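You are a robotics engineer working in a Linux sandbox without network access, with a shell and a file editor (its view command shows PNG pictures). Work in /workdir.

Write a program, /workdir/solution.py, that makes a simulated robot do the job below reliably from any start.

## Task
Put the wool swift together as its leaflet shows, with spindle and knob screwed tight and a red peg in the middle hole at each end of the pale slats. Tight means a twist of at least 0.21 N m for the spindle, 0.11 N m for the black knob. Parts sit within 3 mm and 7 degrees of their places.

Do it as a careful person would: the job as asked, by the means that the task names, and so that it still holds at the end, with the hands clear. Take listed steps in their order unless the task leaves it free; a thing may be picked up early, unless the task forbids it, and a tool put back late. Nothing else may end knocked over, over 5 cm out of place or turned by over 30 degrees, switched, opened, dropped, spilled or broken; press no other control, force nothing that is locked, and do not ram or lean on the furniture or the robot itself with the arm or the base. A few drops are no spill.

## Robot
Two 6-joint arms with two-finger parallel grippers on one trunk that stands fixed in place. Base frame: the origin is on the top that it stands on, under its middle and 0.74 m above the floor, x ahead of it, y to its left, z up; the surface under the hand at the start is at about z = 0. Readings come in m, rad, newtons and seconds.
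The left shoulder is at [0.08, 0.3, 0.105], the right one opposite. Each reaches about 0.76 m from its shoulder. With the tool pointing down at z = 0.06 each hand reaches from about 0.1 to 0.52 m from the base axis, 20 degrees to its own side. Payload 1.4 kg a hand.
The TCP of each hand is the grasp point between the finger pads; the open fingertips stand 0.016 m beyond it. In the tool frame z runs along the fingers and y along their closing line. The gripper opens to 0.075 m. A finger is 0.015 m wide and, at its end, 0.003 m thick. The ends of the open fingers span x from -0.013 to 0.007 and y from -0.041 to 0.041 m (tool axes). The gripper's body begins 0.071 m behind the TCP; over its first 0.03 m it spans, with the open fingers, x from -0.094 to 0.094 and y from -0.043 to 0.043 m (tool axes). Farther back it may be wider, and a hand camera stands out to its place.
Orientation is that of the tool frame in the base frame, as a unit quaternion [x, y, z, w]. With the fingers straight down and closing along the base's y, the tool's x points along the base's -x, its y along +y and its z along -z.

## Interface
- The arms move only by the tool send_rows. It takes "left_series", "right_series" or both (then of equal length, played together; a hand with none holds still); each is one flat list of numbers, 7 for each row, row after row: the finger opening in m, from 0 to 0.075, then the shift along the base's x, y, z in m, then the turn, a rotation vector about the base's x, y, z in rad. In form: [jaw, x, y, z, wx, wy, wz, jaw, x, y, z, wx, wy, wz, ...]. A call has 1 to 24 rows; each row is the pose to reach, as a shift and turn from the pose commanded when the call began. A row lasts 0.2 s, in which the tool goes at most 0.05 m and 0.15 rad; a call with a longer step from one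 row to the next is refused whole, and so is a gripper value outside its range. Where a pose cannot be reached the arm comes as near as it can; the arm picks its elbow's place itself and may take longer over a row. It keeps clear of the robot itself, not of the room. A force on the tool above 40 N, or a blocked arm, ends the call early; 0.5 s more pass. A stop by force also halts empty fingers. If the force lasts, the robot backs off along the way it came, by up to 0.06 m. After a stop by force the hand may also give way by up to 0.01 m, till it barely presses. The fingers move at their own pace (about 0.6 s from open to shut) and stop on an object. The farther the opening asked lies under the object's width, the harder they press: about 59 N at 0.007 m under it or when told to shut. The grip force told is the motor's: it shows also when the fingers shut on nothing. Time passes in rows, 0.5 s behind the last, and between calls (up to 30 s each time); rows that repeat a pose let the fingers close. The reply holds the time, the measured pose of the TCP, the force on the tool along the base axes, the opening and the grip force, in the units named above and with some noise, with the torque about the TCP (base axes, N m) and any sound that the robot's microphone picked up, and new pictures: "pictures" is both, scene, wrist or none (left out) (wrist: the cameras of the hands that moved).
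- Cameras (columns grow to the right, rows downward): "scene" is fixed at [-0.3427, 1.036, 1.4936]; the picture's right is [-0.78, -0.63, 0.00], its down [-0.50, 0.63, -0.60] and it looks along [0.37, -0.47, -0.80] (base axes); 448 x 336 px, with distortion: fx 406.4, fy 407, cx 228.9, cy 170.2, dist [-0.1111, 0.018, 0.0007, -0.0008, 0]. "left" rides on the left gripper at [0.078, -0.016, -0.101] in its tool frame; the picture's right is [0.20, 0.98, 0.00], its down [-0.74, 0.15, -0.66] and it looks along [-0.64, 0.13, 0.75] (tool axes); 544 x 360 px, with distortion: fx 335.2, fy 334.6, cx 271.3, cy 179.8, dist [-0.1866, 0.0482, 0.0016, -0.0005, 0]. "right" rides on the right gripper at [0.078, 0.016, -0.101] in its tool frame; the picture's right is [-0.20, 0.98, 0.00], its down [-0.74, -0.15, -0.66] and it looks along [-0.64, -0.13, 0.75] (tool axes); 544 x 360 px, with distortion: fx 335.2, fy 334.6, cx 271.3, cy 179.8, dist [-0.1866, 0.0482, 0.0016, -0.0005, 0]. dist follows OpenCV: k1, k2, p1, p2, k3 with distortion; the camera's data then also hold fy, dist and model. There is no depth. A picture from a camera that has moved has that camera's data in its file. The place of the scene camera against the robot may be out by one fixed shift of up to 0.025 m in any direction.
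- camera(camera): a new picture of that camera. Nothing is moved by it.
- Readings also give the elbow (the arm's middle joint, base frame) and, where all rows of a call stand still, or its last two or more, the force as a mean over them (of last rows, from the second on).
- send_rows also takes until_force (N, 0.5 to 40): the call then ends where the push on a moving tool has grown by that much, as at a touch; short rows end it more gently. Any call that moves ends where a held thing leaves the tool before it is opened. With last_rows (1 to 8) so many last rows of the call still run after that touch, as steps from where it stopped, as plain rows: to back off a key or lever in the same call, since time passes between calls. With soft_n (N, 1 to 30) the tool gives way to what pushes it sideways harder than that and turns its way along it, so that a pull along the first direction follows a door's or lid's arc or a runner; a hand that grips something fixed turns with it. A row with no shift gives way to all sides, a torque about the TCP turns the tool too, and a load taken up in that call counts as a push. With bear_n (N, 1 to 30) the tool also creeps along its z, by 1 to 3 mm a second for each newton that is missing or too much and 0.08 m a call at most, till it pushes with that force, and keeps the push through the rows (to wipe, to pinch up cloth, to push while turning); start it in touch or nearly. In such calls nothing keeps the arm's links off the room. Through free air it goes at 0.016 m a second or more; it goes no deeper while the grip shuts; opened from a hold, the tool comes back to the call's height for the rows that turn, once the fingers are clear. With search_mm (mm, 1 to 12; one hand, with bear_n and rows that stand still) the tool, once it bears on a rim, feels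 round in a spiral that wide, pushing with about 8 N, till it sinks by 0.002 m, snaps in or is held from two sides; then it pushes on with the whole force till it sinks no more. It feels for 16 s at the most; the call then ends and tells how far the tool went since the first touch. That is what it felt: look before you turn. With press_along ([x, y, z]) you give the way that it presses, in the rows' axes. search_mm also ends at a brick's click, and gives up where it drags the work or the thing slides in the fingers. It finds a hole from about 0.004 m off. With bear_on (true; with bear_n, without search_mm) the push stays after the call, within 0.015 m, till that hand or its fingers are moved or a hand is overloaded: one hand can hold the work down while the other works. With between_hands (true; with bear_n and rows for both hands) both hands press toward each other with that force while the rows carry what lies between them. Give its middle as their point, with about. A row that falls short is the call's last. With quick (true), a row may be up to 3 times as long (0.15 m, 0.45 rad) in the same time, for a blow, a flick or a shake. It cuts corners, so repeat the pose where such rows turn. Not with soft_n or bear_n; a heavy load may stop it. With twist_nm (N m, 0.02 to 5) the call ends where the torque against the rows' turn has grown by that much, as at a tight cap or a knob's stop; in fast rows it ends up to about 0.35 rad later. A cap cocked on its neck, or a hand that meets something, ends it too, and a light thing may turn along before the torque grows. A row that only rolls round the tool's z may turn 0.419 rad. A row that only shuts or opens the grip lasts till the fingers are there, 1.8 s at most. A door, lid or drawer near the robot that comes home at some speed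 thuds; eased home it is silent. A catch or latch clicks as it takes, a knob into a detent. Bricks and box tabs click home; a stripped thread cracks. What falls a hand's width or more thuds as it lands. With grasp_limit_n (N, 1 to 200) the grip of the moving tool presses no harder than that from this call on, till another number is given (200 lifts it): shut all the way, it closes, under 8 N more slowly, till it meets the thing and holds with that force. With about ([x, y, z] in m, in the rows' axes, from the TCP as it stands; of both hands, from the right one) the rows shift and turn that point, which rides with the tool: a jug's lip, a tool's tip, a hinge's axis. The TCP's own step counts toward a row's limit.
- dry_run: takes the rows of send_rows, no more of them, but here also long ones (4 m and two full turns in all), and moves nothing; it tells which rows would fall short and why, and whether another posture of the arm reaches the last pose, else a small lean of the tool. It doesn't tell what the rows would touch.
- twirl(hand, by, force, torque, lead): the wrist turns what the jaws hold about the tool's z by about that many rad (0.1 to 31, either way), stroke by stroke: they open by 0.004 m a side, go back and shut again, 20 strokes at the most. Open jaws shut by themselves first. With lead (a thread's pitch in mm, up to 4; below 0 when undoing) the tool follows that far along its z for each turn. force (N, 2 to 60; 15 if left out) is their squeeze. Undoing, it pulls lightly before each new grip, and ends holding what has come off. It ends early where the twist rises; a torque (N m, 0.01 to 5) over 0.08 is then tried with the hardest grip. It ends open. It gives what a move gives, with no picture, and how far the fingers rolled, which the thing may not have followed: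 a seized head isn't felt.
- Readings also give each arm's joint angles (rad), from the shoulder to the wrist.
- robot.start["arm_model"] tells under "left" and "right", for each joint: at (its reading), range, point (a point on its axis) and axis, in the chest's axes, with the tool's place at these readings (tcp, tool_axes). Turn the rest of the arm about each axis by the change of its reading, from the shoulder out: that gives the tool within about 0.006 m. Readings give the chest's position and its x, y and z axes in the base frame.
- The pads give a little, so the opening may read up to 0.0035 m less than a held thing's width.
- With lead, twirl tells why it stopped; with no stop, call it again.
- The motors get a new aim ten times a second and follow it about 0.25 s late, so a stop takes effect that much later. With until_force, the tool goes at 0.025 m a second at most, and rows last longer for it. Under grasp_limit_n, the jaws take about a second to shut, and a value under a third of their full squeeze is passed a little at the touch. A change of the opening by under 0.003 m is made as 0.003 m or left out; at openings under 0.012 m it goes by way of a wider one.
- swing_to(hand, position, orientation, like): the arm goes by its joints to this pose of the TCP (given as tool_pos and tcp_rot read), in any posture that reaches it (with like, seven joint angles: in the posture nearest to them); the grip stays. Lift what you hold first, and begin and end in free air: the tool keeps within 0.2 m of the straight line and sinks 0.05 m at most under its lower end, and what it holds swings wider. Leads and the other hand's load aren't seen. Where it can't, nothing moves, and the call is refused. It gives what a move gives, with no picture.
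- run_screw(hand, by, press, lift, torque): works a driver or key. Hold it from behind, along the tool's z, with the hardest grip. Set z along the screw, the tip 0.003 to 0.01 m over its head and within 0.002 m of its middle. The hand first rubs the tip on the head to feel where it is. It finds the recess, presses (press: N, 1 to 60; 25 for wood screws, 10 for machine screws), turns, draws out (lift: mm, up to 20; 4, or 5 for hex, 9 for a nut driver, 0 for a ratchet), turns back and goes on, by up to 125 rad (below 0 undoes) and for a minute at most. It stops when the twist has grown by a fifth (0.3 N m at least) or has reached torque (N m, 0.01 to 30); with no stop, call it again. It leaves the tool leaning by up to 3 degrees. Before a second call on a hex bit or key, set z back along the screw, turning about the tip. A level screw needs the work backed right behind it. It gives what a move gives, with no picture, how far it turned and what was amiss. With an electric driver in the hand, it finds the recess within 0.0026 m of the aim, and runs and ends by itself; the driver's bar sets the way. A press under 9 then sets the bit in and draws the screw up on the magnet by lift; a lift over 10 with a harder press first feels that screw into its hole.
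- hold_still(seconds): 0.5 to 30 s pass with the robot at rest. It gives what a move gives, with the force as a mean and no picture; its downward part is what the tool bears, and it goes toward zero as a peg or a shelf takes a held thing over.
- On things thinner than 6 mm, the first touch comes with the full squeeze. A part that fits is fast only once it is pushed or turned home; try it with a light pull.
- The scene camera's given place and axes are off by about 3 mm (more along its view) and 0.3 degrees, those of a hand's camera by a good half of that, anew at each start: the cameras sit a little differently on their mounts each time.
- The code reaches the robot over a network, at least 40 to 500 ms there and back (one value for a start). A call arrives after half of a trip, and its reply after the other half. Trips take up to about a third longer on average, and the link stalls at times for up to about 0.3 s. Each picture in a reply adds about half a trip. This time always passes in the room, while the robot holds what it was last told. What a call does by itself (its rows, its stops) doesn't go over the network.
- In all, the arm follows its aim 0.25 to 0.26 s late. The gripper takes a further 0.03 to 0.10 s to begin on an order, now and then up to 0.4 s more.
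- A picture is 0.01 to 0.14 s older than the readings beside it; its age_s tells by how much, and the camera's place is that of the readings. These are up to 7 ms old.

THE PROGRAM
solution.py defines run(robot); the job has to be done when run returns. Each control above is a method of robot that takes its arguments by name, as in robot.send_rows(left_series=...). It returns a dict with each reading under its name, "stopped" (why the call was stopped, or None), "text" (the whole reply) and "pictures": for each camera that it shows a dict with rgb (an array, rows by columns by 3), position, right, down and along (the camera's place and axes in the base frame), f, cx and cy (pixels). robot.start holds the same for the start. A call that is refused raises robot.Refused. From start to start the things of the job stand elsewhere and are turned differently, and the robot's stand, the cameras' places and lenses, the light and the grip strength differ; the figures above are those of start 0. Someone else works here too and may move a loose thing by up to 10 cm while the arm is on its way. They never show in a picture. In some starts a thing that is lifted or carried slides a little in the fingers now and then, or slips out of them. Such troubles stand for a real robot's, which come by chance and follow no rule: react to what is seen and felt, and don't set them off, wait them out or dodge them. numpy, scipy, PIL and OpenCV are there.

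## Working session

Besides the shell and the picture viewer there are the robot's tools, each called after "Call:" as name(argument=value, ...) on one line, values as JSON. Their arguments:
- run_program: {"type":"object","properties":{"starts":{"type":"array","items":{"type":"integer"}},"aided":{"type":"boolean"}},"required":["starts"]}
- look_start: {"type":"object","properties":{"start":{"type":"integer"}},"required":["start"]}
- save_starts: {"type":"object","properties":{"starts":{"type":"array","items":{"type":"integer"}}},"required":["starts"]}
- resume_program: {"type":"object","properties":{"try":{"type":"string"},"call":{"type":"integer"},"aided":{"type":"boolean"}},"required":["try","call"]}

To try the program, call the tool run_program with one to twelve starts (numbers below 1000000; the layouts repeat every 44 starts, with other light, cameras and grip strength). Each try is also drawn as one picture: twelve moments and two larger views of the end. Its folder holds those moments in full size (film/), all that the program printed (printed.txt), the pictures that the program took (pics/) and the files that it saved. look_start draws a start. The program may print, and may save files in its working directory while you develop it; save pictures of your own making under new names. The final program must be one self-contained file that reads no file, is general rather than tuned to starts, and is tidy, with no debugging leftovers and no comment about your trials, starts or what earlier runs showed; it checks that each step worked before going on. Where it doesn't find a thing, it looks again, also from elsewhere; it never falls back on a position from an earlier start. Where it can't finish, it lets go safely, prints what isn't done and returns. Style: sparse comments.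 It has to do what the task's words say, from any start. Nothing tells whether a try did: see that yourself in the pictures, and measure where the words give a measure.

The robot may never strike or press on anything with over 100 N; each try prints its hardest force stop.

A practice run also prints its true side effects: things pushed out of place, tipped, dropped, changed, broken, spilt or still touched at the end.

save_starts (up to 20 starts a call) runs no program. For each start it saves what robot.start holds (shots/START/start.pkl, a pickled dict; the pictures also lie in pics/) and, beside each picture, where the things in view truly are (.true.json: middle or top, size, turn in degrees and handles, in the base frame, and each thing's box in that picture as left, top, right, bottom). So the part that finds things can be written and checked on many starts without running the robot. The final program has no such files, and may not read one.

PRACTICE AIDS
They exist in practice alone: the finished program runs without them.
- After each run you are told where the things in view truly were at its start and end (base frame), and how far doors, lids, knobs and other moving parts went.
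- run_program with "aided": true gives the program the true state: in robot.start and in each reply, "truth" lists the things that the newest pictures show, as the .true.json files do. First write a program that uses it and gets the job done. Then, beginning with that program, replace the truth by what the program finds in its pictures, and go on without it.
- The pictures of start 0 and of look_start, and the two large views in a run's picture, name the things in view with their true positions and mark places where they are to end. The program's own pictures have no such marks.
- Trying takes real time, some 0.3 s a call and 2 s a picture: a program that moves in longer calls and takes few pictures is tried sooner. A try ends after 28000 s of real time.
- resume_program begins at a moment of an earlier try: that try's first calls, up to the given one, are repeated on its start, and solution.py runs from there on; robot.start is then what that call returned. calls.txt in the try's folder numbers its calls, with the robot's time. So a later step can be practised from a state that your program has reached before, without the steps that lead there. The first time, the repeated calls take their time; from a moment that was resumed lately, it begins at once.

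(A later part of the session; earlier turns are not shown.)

```bash
cd /workdir && cat src/09_skills.py
```

```text
# ---------------------------------------------------------------- looking about

def lookout(arm, way, azimuth):
    """A high posture in which the hand camera looks down; azimuth counts outward, in degrees."""
    return np.array([azimuth * DEG * arm.side, -0.35, 0.05, -0.1, -0.6 * way * arm.side, 1.57 * way * arm.side])


def rest_posture(arm):
    return np.array([70 * DEG * arm.side, -0.35, 0.05, -0.25, 0, 0])


class Scout:
    """Finds the parts and keeps track of them."""

    def __init__(self, robot):
        self.world = World(robot.start)
        self.driver = Driver(robot, self.world)

    def note(self, *words):
        pass

    def look(self, arm):
        """Takes a picture and follows up what has left its place; returns the things seen."""
        world = self.world
        view = self.view = self.driver.look(arm)
        seen = world.observe(view)
        for body in list(view.missed):
            pivots = body is world.base and world.cross.seat or body is world.lower and body.seat
            if body not in seen and (pivots and respin(world, body, view) or
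                                     body.parent is None and body is not world.leaflet and refind(world, body, [view])):
                self.note("followed", body.name, body.T[:3, 3] * 1000)
                seen.update(world.observe(view, seen))
        return seen

    def survey(self):
        world, driver = self.world, self.driver
        for arm in world.arms:
            world.gauge(world.develop(arm, driver.robot.start["pictures"][arm.name]))
        driver.swing({arm: arm.solve(pose(arm.T[:3, 3] + Z * 0.035, downward(0, 0.12))) for arm in world.arms})
        driver.swing({arm: np.array([0, 0, 0, -0.15, 0, 0]) for arm in world.arms})
        views = []
        for stations in zip([(-1, 20), (-1, -15), (1, 50), (1, 20), (1, -12), (1, -40)],
                            [(-1, -15), (-1, 20), (1, -40), (1, -12), (1, 20), (1, 65)]):
            for arm in world.arms:
                arm.jaw = 0.004
            driver.swing({arm: lookout(arm, *station) for arm, station in zip(world.arms, stations)})
            views += [driver.look(arm) for arm in world.arms]
        last = world.reply
        for arm in world.arms:
            arm.table_tone = np.median([view.table for view in views if view.arm is arm], 0)
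        for view in views[:2]:
            world.gauge(view)
        for bodies in ([world.leaflet], [world.block], [world.lower, world.upper], [world.base, world.cross]):
            find(world, bodies, views)
        if world.block.known:
            find_pegs(world, views)
        for step in (world.observe, world.situate):
            for view in views:
                world.read(view.reply)
                step(view)
        world.read(last)
        find_fitted(world, world.spindle, [(world.block, BLOCK_SPINDLE)], views)
        for bodies in ([world.spindle], world.discs, [world.knob]):
            find(world, bodies, views)
        world.heights = survey_clutter(world, views)
        world.tidy()
        for body in world.bodies():
            body.missed = False

    def park(self, arm):
        if abs(arm.posture - rest_posture(arm)).max() > 0.2:
            self.driver.travel(arm, rest_posture(arm))

    def watch(self, arm, point, distance=0.26, but=(), unlike=()):
        """Takes the camera to where it sees a point, from another side than before; returns its line of sight."""
        options = vantages(self.world, arm, point, distance, but)
        options.sort(key=lambda option: option[0] + sum(2 * ramp(option[2] @ sight, 0.7, 1) for sight in unlike))
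        for cost, posture, sight in options[:3]:
            try:
                arm.jaw = 0.075
                self.driver.travel(arm, posture)
                self.note("watch", arm.name, cost, sight, norm(arm.camera.T[:3, 3] - point))
                return sight
            except Blocked:
                continue

    def inspect(self, point, distance, but=(), unlike=()):
        """Looks at a point with the nearer free hand; returns the line of sight and what was seen."""
        for arm in sorted(self.world.arms, key=lambda arm: norm(point - foot(arm.side))):
            if not arm.load:
                if not self.world.other(arm).load:
                    self.park(self.world.other(arm))
                sight = self.watch(arm, point, distance, but, unlike)
                if sight is not None:
                    return sight, self.look(arm)
        return None, {}

    def locate(self, body, seat):
        """Looks for a part in its seat and round where it last was, then all over the table."""
        world, views, sights = self.world, [], []
        last, body.known = body.T[:3, 3] * (1, 1, 0), False
        spots = [last] * 3 * bool(last.any()) + sorted(
            (np.array([x, y, 0]) for x in (0.15, 0.42) for y in np.arange(-0.55, 0.7, 0.2)),
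            key=lambda spot: norm(spot - (last if last.any() else world.block.T[:3, 3])))
        places = [(world.block, hole) for hole in {PEG: BLOCK_PEGS, SPINDLE: [BLOCK_SPINDLE]}.get(body.shape, [])]
        if seat and (seat.anchor.seat or seat.anchor is world.base):
            places += [(seat.anchor, raised(seat.local, height)) for height in (0, 0.005, 0.009)]
        for spot in spots:
            sight, _ = self.inspect(spot, 0.34, unlike=sights * (spot is last))
            if sight is not None:
                views, sights = views[-2:] + [self.view], sights + [sight]
                find_fitted(world, body, places, views)
                find(world, [body], views, last[:2] if last.any() else None)
            if body.known:
                self.note("located", body.name, body.T[:3, 3] * 1000)
                return
        raise Trouble("the %s is nowhere to be seen" % body.name)


# ---------------------------------------------------------------- handling parts

class Fitter(Scout):
    """Picks parts up, puts them down, fits them and screws them in."""

    def grip(self, body, hold):
        """Closes a hand on a part, steering by its own camera."""
        world, driver, arm = self.world, self.driver, hold.arm
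        grasp, planned = inv(body.T) @ hold.pick, body.T
        self.park(world.other(arm))
        arm.jaw = hold.gap
        driver.travel(arm, driver.posture(arm, hold.pick @ pose(-Z * BACK)))
        for back in (0.006, 0):
            self.look(arm)
            if body.missed or norm((body.T - planned)[:3, 3]) > 0.015 or norm(body.T[:3, 0] - planned[:3, 0]) > 0.2:
                raise Trouble("the %s is not where it was" % body.name)
            driver.line(arm, body.T @ grasp @ pose(-Z * back))
        for _ in range(2):
            self.note("settle", (arm.T - body.T @ grasp)[:3, 3] * 1000)
            if (abs(arm.T - body.T @ grasp)[:3, 3] > np.array([1.5, 1.5, 0.7]) * MM).any():
                driver.line(arm, body.T @ grasp)
        arm.hold = hold
        driver.jaws(arm, 0)
        self.note("grip", arm.gap, hold.grasp.width)
        if not self.gripping(arm):
            raise Trouble("the fingers missed the %s" % body.name)

    @staticmethod
    def gripping(arm):
        return abs(arm.gap - arm.hold.grasp.width + 0.001) < 0.004

    def pick(self, body, hold, lift):
        """Grips and lifts a part; the fingers centre it and turn it flat to their pads."""
        arm = hold.arm
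        self.grip(body, hold)
        body.attach(arm)
        R, centre = body.local[:3, :3], apply(inv(body.local), (0, 0, 0.005))
        if len(body.shape.flanks):
            R, centre = between(R[:, 2], unit(R[:, 2] * (1, 0, 1))) @ R, centre * (0, 0, 1)
        else:
            R, centre = between(R[:, 1], Y * np.sign(R[1, 1])) @ R, centre * (1, 0, 1)
        body.local = pose(apply(body.local, centre) * (1, 0, 1) - R @ centre, R)
        body.loosen(np.r_[0.7 * MM, 0.4 * MM, 0.5 * MM, DEG, 2 * DEG, DEG], arm.T)
        arm.load, body.seat = body, None
        self.driver.line(arm, raised(arm.T, lift))
        self.check_load(arm)

    def check_load(self, arm):
        """Makes sure that the part is still in the hand, and sees how it lies there."""
        if not self.gripping(arm):
            raise Trouble("the %s has slipped out of the fingers" % arm.load.name)
        arm.load.loosen(SLIDE / 6, arm.T)
        self.look(arm)
        if arm.load.missed:
            arm.load.loosen(SLIDE * 2, arm.T)
            self.look(arm)

    def carry(self, arm, T, height):
        """Takes the held part to some height over a pose; returns that pose, turned as the hold needs it."""
        body = arm.load
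        T = min(spins(body.shape, T), key=lambda spin: norm(spin @ inv(body.local) - arm.hold.place))
        self.driver.travel(arm, self.driver.posture(arm, raised(T, height) @ inv(body.local)))
        self.check_load(arm)
        return T

    def put(self, arm, T):
        """Sets the held part down on the table."""
        body, driver = arm.load, self.driver
        T = self.carry(arm, T, LIFT)
        if clearance(apply(T, body.shape.balls[:, :3]), self.world.boxes([body]), body.shape.balls[:, 3]).min() < 0:
            raise Trouble("something lies where the %s should go" % body.name)
        driver.line(arm, raised(T, 0.005) @ inv(body.local))
        for _ in range(2):
            if (body.T - T)[2, 3] > 0.001:
                driver.line(arm, raised(T, -0.0015) @ inv(body.local), 0.004, touching=True)
        self.let_go(arm)
        body.reset(None, pose(body.T[:3, 3] * (1, 1, 0) + Z * T[2, 3], T[:3, :3]), ON_TABLE / 4)
        self.back_off(arm)

    def let_go(self, arm):
        self.driver.jaws(arm, arm.hold.parting)
        arm.load = None

    def back_off(self, arm):
        self.driver.line(arm, arm.T @ pose(-Z * BACK))
        return self.look(arm)

    def withdraw(self, arm):
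        """Takes a hand, with what it holds, straight out from among things."""
        for _ in range(6):
            if Space(self.world, arm, [arm.load]).room(arm.posture[None], self.driver.balls(arm), False)[0] > 0.008:
                return
            ways = [raised(arm.T, 0.015)] + [arm.T @ pose(-Z * 0.015)] * (not arm.load)
            ways = [T for T in ways if arm.leeway(arm.solve(T)) > 0.03]
            if ways:
                self.driver.line(arm, ways[-1])

    def landing(self, arm, goal, point, tolerance, subsets):
        """The joint steps, by as few joints as are worth their scatter, that take a point to its goal."""
        at = apply(arm.T, point)
        J = jacobian(arm.side, arm.posture, at) / tolerance[:, None]
        error = np.r_[apply(goal, point) - at, rotvec(goal[:3, :3] @ arm.T[:3, :3].T)] / tolerance
        options = []
        for subset in subsets:
            step = np.zeros(6)
            step[subset] = np.linalg.lstsq(J[:, subset], error, rcond=None)[0]
            rest = norm(error - J @ step)
            options.append((rest ** 2 + (0.0015 * norm(J[:, subset])) ** 2, rest, step))
        return min(options, key=lambda option: option[0])[1:]

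    def align(self, arm, goal, tolerance, height, look):
        """Hovers where the shoulder alone will lower the held part to its goal; returns that step."""
        subsets = [[1, *more] for n in range(1, 6) for more in itertools.combinations((0, 2, 3, 4, 5), n)]
        fresh, point = False, arm.load.local[:3, 3]
        for attempt in range(10):
            rest, drop = self.landing(arm, goal(), point, tolerance, [[1]])
            if attempt == 0 or rest < 1 + 0.08 * attempt and not fresh:
                look()
                rest, drop = self.landing(arm, goal(), point, tolerance, [[1]])
                fresh = rest < 3
            self.note("align", attempt, round(rest, 2), (apply(forward(arm.side, arm.posture + drop), point) - apply(inv(arm.stand) @ goal(), point)) * 1000, round(drop[1] * 1000))
            if rest < 1 + 0.08 * attempt:
                break
            step = self.landing(arm, goal(), point, tolerance, subsets)[1]
            hover = step[1] + height / jacobian(arm.side, arm.posture, apply(arm.T, point))[2, 1]
            step[1] = hover if abs(hover) > 0.008 else 0
            run_up = np.array([0.02, 0.02, 0.03, 0.03, 0.025, 0.025]) * (step != 0)
            self.driver.follow({arm: [arm.posture + step - run_up * t for t in (1, 1, 0.5, 0.2, 0)]})
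        return self.landing(arm, goal(), point, tolerance, [[1]])[1]

    def wiggle(self, arm, T, radius, spin):
        """Circles the hand round a pose that bears down, so that a part on a rim slips in."""
        rows = [pose(T[:3, 3] + (turn(Z * a) @ X) * radius * size, turn(Z * spin * size * np.sin(a / 2)) @ T[:3, :3])
                for a, size in zip(np.arange(21) * np.pi / 4, np.interp(np.arange(21), (0, 17, 20), (0.15, 1, 0)))]
        self.driver.follow({arm: self.driver.posture(arm, np.array(rows))}, touching=True)

    def sink(self, arm, tool, left):
        """Lowers the held part in short steps till nothing is left to go; False if it stays stuck."""
        step, stuck = 0.005, 0
        while left() > 0.0012:
            before = left()
            step = min(step, before + 0.002)
            self.driver.line(arm, tool(before - step), 0.004, touching=True)
            self.note("sink", (arm.T - tool(0))[:3, 3] * 1000, np.array(arm.force))
            if before - left() > 0.4 * min(step, before):
                step = min(step * 1.6, 0.012)
                continue
            if left() < 0.0025 or stuck == 2:
                break
            step, stuck = 0.005, stuck + 1
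            self.wiggle(arm, tool(left() - 0.003), 0.0015 * stuck + 0.0005, 0.03 * (not len(arm.load.shape.flanks)))
            self.note("wiggle", (arm.T - tool(0))[:3, 3] * 1000, np.array(arm.force))
        return left() < 0.0025

    def mate(self, arm, seat, rest):
        """Fits the held part into its seat, down to some height above it, while the other hand watches."""
        body, anchor, world, driver = arm.load, seat.anchor, self.world, self.driver
        depth = seat.depth - rest

        def tool(height):
            return anchor.T @ raised(seat.local, rest + height) @ inv(body.local)

        def left():
            return (inv(anchor.T) @ body.T - seat.local)[2, 3] - rest

        def look():
            for eye in eyes:
                self.look(eye)
                self.note("seen", eye.name, (inv(anchor.T) @ body.T - seat.local)[:3, 3] * 1000, np.sqrt(np.diag(world.covariance(body, anchor))[:3]) * 1000)

        mouth = apply(anchor.T @ seat.local, Z * (seat.depth + 0.002))
        sight = self.watch(world.other(arm), mouth, but=[anchor, world.base, world.cross, world.spindle])
        eyes = [arm] if sight is None else [world.other(arm), arm]
        tolerance = np.r_[np.ones(3) * seat.aim[0] * MM, np.array([1.5, 1.5, seat.aim[1]]) * DEG]
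        for _ in range(4):
            driver.line(arm, tool(depth + 0.006))
            step = self.align(arm, lambda: tool(depth), tolerance, 0.005, look)
            driver.follow({arm: [arm.posture + step * t for t in (0.5, 1, 1.5)]}, touching=True)
            self.note("entry", (inv(anchor.T) @ body.T - seat.local)[:3, 3] * 1000, np.array(arm.force))
            self.sink(arm, tool, left)
            world.jostle()
            body.loosen(SLIDE / 6, arm.T)
            look()
            if left() < 0.0025:
                return
        raise Trouble("the %s does not go into its place" % body.name)

    def wind(self, arm, axis, angles, push=0.0, **options):
        """Turns the hand clockwise about an upright axis, following the thread; False if it is stopped."""
        rows = axis @ np.array([flat(0, 0, -a, -a * LEAD) for a in angles]) @ inv(axis) @ arm.T
        try:
            self.driver.follow({arm: self.driver.posture(arm, rows)}, touching=True, push=push, **options)
        except Stopped as stop:
            if "torque" not in str(stop):
                raise
            return False
        return True

    def start_thread(self, arm, axis):
        """Gives the held part a first turn, as far as the hand can, so that it stays on when let go."""
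        angles = np.arange(1, 25) * 0.1
        q = arm.solve(axis @ np.array([flat(0, 0, -a) for a in angles]) @ inv(axis) @ arm.T)
        ok = arm.leeway(q) > 0.1
        ok[ok] = Space(self.world, arm, [arm.load]).room(q[ok], hand_balls(arm.side, arm.hold.parting)) > 0.002
        angles = angles[np.cumprod(ok) > 0]
        self.note("start thread", len(angles))
        if len(angles):
            self.wind(arm, axis, np.r_[angles, angles[-1]], np.r_[np.full(len(angles), 5), 0], twist_nm=0.2)

    def tighten(self, arm, axis, span, torque):
        """Twists on in small steps; True once the wrist has borne the torque, or nearly that for long."""
        start, strain = arm.T, 0
        for angle in np.arange(0.04, min(span, 0.9), 0.04):
            goal = self.driver.posture(arm, axis @ flat(0, 0, -angle) @ inv(axis) @ start)
            self.driver.follow({arm: [goal]}, touching=True, push=BEARING)
            self.note("tighten", angle, wrap(heading(start) - heading(arm.T)), arm.torque[2], arm.force[2])
            strain += 1 if arm.torque[2] > torque else 0.25 * (arm.torque[2] > 0.7 * torque)
            if strain >= 2:
                break
        self.driver.follow({arm: [arm.posture]}, touching=True)
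        return strain >= 2

    def screw(self, body, seat):
        """Screws a part that stands in its thread home and tight, stroke by stroke."""
        world, driver, thread = self.world, self.driver, THREADS[body.shape]

        def axis():
            return pose(apply(seat.anchor.T, seat.local[:3, 3]))

        def height():
            return (body.T - axis())[2, 3]

        def grip(yaw):
            return axis() @ pose(Z * (height() + thread.grip), downward(yaw))

        sweeps = {arm: stroke(Space(world, arm), grip(0)[:3, 3]) for arm in world.arms}
        arm = max(sweeps, key=lambda arm: -np.diff(sweeps[arm])[0] - norm(axis()[:3, 3] - foot(arm.side)))
        first, last = sweeps[arm]
        if first - last < 0.6:
            raise Trouble("neither hand can turn the %s" % body.name)
        self.park(world.other(arm))
        arm.jaw = 0.056
        driver.travel(arm, driver.posture(arm, raised(grip(first), 0.003)))
        for _ in range(int(1.6 * thread.length / LEAD / (first - last)) + 6):
            world.jostle()
            body.loosen(np.r_[0.2 * MM, 0.2 * MM, 0.4 * MM, 0.3 * DEG, 0.3 * DEG, 0])
            self.look(arm)
            self.note("stroke", first - last, (inv(seat.anchor.T) @ body.T - seat.local)[:3, 3] * 1000, (arm.T - grip(first))[:3, 3] * 1000, world.base.T[:2, 3] * 1000, heading(world.base.T) / DEG)
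            if norm((arm.T - grip(first))[:3, 3]) > 0.002:
                driver.line(arm, grip(first))
            driver.jaws(arm, 0)
            if abs(arm.gap - 0.031) > 0.004:
                raise Trouble("the fingers missed the %s" % body.name)
            before, near = heading(arm.T), height() < 0.0013
            angles = np.linspace(0, first - last, int((first - last) / (0.07 if near else 0.142)) + 2)[1:]
            pushes = np.r_[np.full(len(angles), BEARING if near else 5), 0]
            free = self.wind(arm, axis(), np.r_[angles, angles[-1]], pushes, twist_nm=0.45 * thread.torque)
            turned = wrap(before - heading(arm.T) - 1.5) + 1.5
            self.note("  turned", turned, np.array(arm.torque), np.array(arm.force))
            tight = not free and self.tighten(arm, axis(), first - last - turned + 0.15, thread.torque)
            body.local = raised(body.local, -turned * LEAD)
            driver.jaws(arm, 0.056)
            if tight:
                world.jostle()
                self.withdraw(arm)
                return
            yaws = np.linspace(first - wrap(before - heading(arm.T) - 1.5) - 1.5, first, 12)[1:]
            driver.follow({arm: driver.posture(arm, np.array([grip(yaw) for yaw in yaws]))}, quick=True)
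        raise Trouble("the %s does not get tight" % body.name)
```

```bash
cd /workdir && cat dev/harness.py dev/full.py dev/tools.py tmp/ed.py tmp/mock.py; cat dbg vw
```

```text
import pickle, time, os, traceback, sys
np.set_printoptions(precision=2, suppress=True, linewidth=170)
class Logged:
    def __init__(s, robot, n=0):
        s.robot, s.start, s.Refused, s.n = robot, robot.start, robot.Refused, n
        s.log = [('start', {}, s.strip(robot.start))]; s.f = open('dbg.txt', 'w', buffering=1); s.t = robot.start.get('time_s', 0)
    def strip(s, r): return {k: ({c: {a: b for a, b in p.items() if a != 'rgb'} for c, p in v.items()} if k == 'pictures' else v) for k, v in r.items()}
    def __getattr__(s, name):
        def call(**k):
            r = getattr(s.robot, name)(**k); s.n += 1; s.log.append((name, k, s.strip(r))); s.t = r.get('time_s', s.t)
            extra = [l for l in r.get('text', '').split('\n') if l and not l.startswith(('left_', 'right_', 'chest', 'time_s', 'left joints allow', 'right joints allow', 'truth', 'picture'))]
            if name != 'camera' and (extra or r['stopped']): s.say('  <', name, r['stopped'], ' | '.join(extra)[:500])
            return r
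        return call
    def say(s, *a): print(f'{s.n:3d} {s.t:5.0f}', *[round(x, 4) if isinstance(x, float) else x for x in a], file=s.f)
R = None
Scout.note = lambda self, *a: R.say(*a)
def _done(self, what):
    self.tried = []; R.say('DONE', what); where(self); checkpoint(self, str(R.n))
Builder.done = _done
_observe = World.observe
def observe(self, view, but=()):
    seen = _observe(self, view, but); observe.n += 1
    R.say(f'v{observe.n}', view.arm.name[0], ' '.join(f"{'' if b in seen else '!'}{'M' if hasattr(f,'moved') else ''}{b.name[:3]}:{f.count},{f.support:.2f},{f.tint:.1f},{f.surprise:.0f}" for b, f in view.fits.items() if f and (b not in seen and f.count > 40 or f.surprise > 15 or hasattr(f,'moved') or f.support < 0.75 and f.count > 40) and b.name != 'leaflet'))
    im = cv2.resize((255 * (np.clip(view.image, 0, 255) / 255) ** 0.8).astype(np.uint8)[..., ::-1].copy(), None, fx=2, fy=2, interpolation=cv2.INTER_CUBIC)
    for f in view.fits.values():
        if f:
            for u, w in zip(f.u, f.hits): cv2.circle(im, tuple(np.round(((u + .5) * 2 - .5) * 8).astype(int)), 7, (0, 255, 0) if w > .5 else (0, 0, 255), -1, cv2.LINE_AA, 3)
    cv2.imwrite(f'v{observe.n:03d}.jpg', im, [cv2.IMWRITE_JPEG_QUALITY, 85])
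    R.fits.append((R.n, view.arm.name, view.T, view.arm.q.copy(), view.arm.play.copy(), view.arm.T, [(b.name, b in seen, f.T, f.information) for b, f in view.fits.items() if f]))
    return seen
observe.n = 0
World.observe = observe
SHAPES = {k: v for k, v in globals().items() if isinstance(v, Shape)}
def plain(o):
    if isinstance(o, Shape): return ('shape', next(k for k, v in SHAPES.items() if v is o))
    if o is R: return ('robot', '')
    if isinstance(o, (View, Sighting)): return ('none', '')
    if isinstance(o, type) and o.__name__ in globals() and globals()[o.__name__] is o and o.__module__ == Shape.__module__: return ('class', o.__name__)
def checkpoint(job, tag):
    class P(pickle.Pickler):
        def persistent_id(s, o): return plain(o)
    with open(f'ck_{tag}.pkl', 'wb') as f: P(f).dump((R.n, job))
    R.say('CHECKPOINT', tag, R.n)
def restore(path):
    class U(pickle.Unpickler):
        def persistent_load(s, p): return {'shape': SHAPES, 'class': globals(), 'robot': {'': R}, 'none': {'': None}}[p[0]][p[1]]
    n, job = U(open(path, 'rb')).load()
    if R: R.n = n
    return job
def where(job):
    R.say(' '.join(f"{b.name[:3]}{(b.T[:3, 3] * 1000).round().astype(int).tolist()}" for b in job.world.bodies() if not b.seat).replace(', ', ','))
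def run(robot):
    global R
    R = Logged(robot); R.fits = []; t0 = time.time()
    try: main(R)
    except Exception:
        R.say(" | ".join(f"{f.name}:{f.lineno}" for f in traceback.extract_tb(sys.exc_info()[2])), traceback.format_exc().splitlines()[-1]); print(traceback.format_exc().splitlines()[-1][:200])
    finally:
        pickle.dump(R.log, open('log.pkl', 'wb')); pickle.dump(R.fits, open('fits.pkl', 'wb'))
        R.say('real', round(time.time() - t0), 'cpu', round(time.process_time()))
def main(robot):
    Builder(robot).build()
import sys,glob,json,pickle,time
sys.path[:0]=['/workdir/dev','/workdir/tmp']
from core import *
from mont import mont
np.set_printoptions(precision=3,suppress=True,linewidth=170)
def load(run):
    """log with rgb put back"""
    L=pickle.load(open(run+'/log.pkl','rb'))
    files={c:sorted(glob.glob(f'{run}/pics/*_{c}.png')) for c in ('left','right','scene')}
    for n,k,r in L:
        for c,p in r.get('pictures',{}).items():
            f=files[c].pop(0); p['file']=f
            if 'rgb' not in p: p['rgb']=cv2.imread(f)[...,::-1].copy()
    return L
def draw(view,fits,scale=2,gamma=0.8):
    im=cv2.resize((255*(np.clip(view.image,0,255)/255)**gamma).astype(np.uint8)[...,::-1].copy(),None,fx=scale,fy=scale,interpolation=cv2.INTER_CUBIC)
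    for f in fits:
        if f is None: continue
        for u,w in zip(f.u,getattr(f,'hits',np.zeros(len(f.u)))): cv2.circle(im,tuple(np.round(((u+.5)*scale-.5)*8).astype(int)),5,(0,255,0) if w>.5 else (0,0,255),-1,cv2.LINE_AA,3)
    return im
def qof(r,h):
    s=SIDES[h]; j=np.array(r[h+'_joint angles'])
    return (j[[0,1,3,4,5,6]]-np.pi/2*np.array([0,0,1,1,1,0]))*(-s,1,1,1,s,s)
def sub(path, old, new):
    s=open('/workdir/src/'+path).read()
    assert s.count(old)==1, (path, s.count(old), old[:60])
    open('/workdir/src/'+path,'w').write(s.replace(old,new))
def span(path, a, b, new):
    s=open('/workdir/src/'+path).read(); i=s.index(a); j=s.index(b,i) if b else len(s)
    open('/workdir/src/'+path,'w').write(s[:i]+new+s[j:])
from tw import *
import core,traceback
VERB=os.environ.get('V')
class MD(Driver):
    def __init__(s,w):
        s.world=w; s.rows=0; s.low=9
        for a in w.arms: a.jaw=0.075; a.gap=0.075; a.force=a.torque=[0,0,1]
    def call(s,*a,**k): pass
    def follow(s,paths,touching=False,push=0,**k):
        for a,p in paths.items():
            s.rows+=len(p)+5; a.q=np.array(p[-1])-a.bend(np.array(p[-1]))
            if a.jaw: a.gap=a.jaw
            a.shift(0)
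    def jaws(s,a,o):
        a.jaw=o; a.gap=o or (0.031 if s.screwing else a.hold.grasp.width)
class MB(Builder):
    def __init__(s,w):
        s.world=w; s.driver=MD(w); s.site=None; s.tried=[]; s.log=[]; s.pics=0; s.driver.screwing=False
    def note(s,*a):
        if VERB and a[0] not in ('seen','sink','settle','align','entry','  turned','tighten','grip','stroke'): print('  ',*a)
        if a[0]=='TROUBLE': s.log.append('T:'+str(a[1]))
    def done(s,w): s.tried=[]
    def look(s,a): s.pics+=1; return {b:1 for b in s.world.bodies()}
    def move(s,b,h,seat): s.log.append('relay '+b.name); super().move(b,h,seat)
    def watch(s,a,*r,**k):
        x=super().watch(a,*r,**k)
        if x is None: s.log.append('noview')
        return x
    def screw(s,b,seat):
        s.driver.screwing=(b,seat); s.n=0
        try: super().screw(b,seat)
        finally: s.driver.screwing=False; s.log.append(f'{s.n}strokes')
    def wind(s,a,axis,angles,*r,**k):
        if s.driver.screwing:
            b,seat=s.driver.screwing; left=(b.local-seat.local)[2,3]/LEAD; s.n+=1
            if left<angles[-1]: super().wind(a,axis,[max(left,0.01)]); return False
        return super().wind(a,axis,angles,*r,**k)
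def fill(w):
    rng=np.random.default_rng(1)
    for b in [w.spindle,*w.discs,w.knob]:
        while not b.known:
            T=flat(rng.uniform(0.1,0.45),rng.uniform(-0.35,0.1),rng.uniform(0,6))@b.shape.rests[0]
            sp=Space(w,w.arms[0])
            if sp.distance(apply(T,b.shape.balls[:,:3]),sp.boxes).min()>0.03: b.reset(None,T,spread(1,1))
def restore(path):
    SH={k:v for k,v in vars(core).items() if isinstance(v,Shape)}
    class U(pickle.Unpickler):
        def persistent_load(s,p): return {'shape':SH,'class':vars(core),'robot':{'':None},'none':{'':None}}[p[0]][p[1]]
    return U(open(path,'rb')).load()[1]
if __name__=='__main__':
    import io,contextlib
    for s in sys.argv[1:]:
        if s.isdigit(): w=truth_world(int(s)); fill(w)
        else:
            w=restore(s).world
            for a in w.arms: a.q=rest_posture(a); a.shift(0)
        j=MB(w); t=time.time()
        try:
            with contextlib.redirect_stdout(sys.stdout if VERB else io.StringIO()): j.build()
            r='ok'
        except Trouble as e: r='FAIL '+str(e)
        except Exception: r=traceback.format_exc()[-700:]
        L=[f'{k}x{len(list(g))}' if False else k for k,g in itertools.groupby(j.log)]
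        print(s,r,f'{time.time()-t:.0f}s rows {j.driver.rows} pics {j.pics}',L,flush=True)
#!/bin/bash
# dbg [run-glob] [from-pattern]
d=$(ls -d /workdir/runs/${1:-}* | tail -1); echo $d
if [ -n "${2:-}" ]; then sed -n "/$2/,\$p" $d/dbg.txt; else cat $d/dbg.txt; fi | grep -v ' v[0-9]* [lr] $' | sed 's/  */ /g' | cut -c1-${3:-200}
#!/usr/bin/env python3
# vw run cols scale n...
import sys,glob; sys.path.insert(0,'/workdir/tmp')
import cv2; from mont import mont
d=sorted(glob.glob(f'/workdir/runs/{sys.argv[1]}*'))[-1]; s=float(sys.argv[3])
cv2.imwrite('/workdir/tmp/a.png',mont([cv2.resize(cv2.imread(f'{d}/v{int(n):03d}.jpg'),None,fx=s/2,fy=s/2,interpolation=cv2.INTER_AREA) for n in sys.argv[4:]],int(sys.argv[2]),labels=sys.argv[4:]))
```

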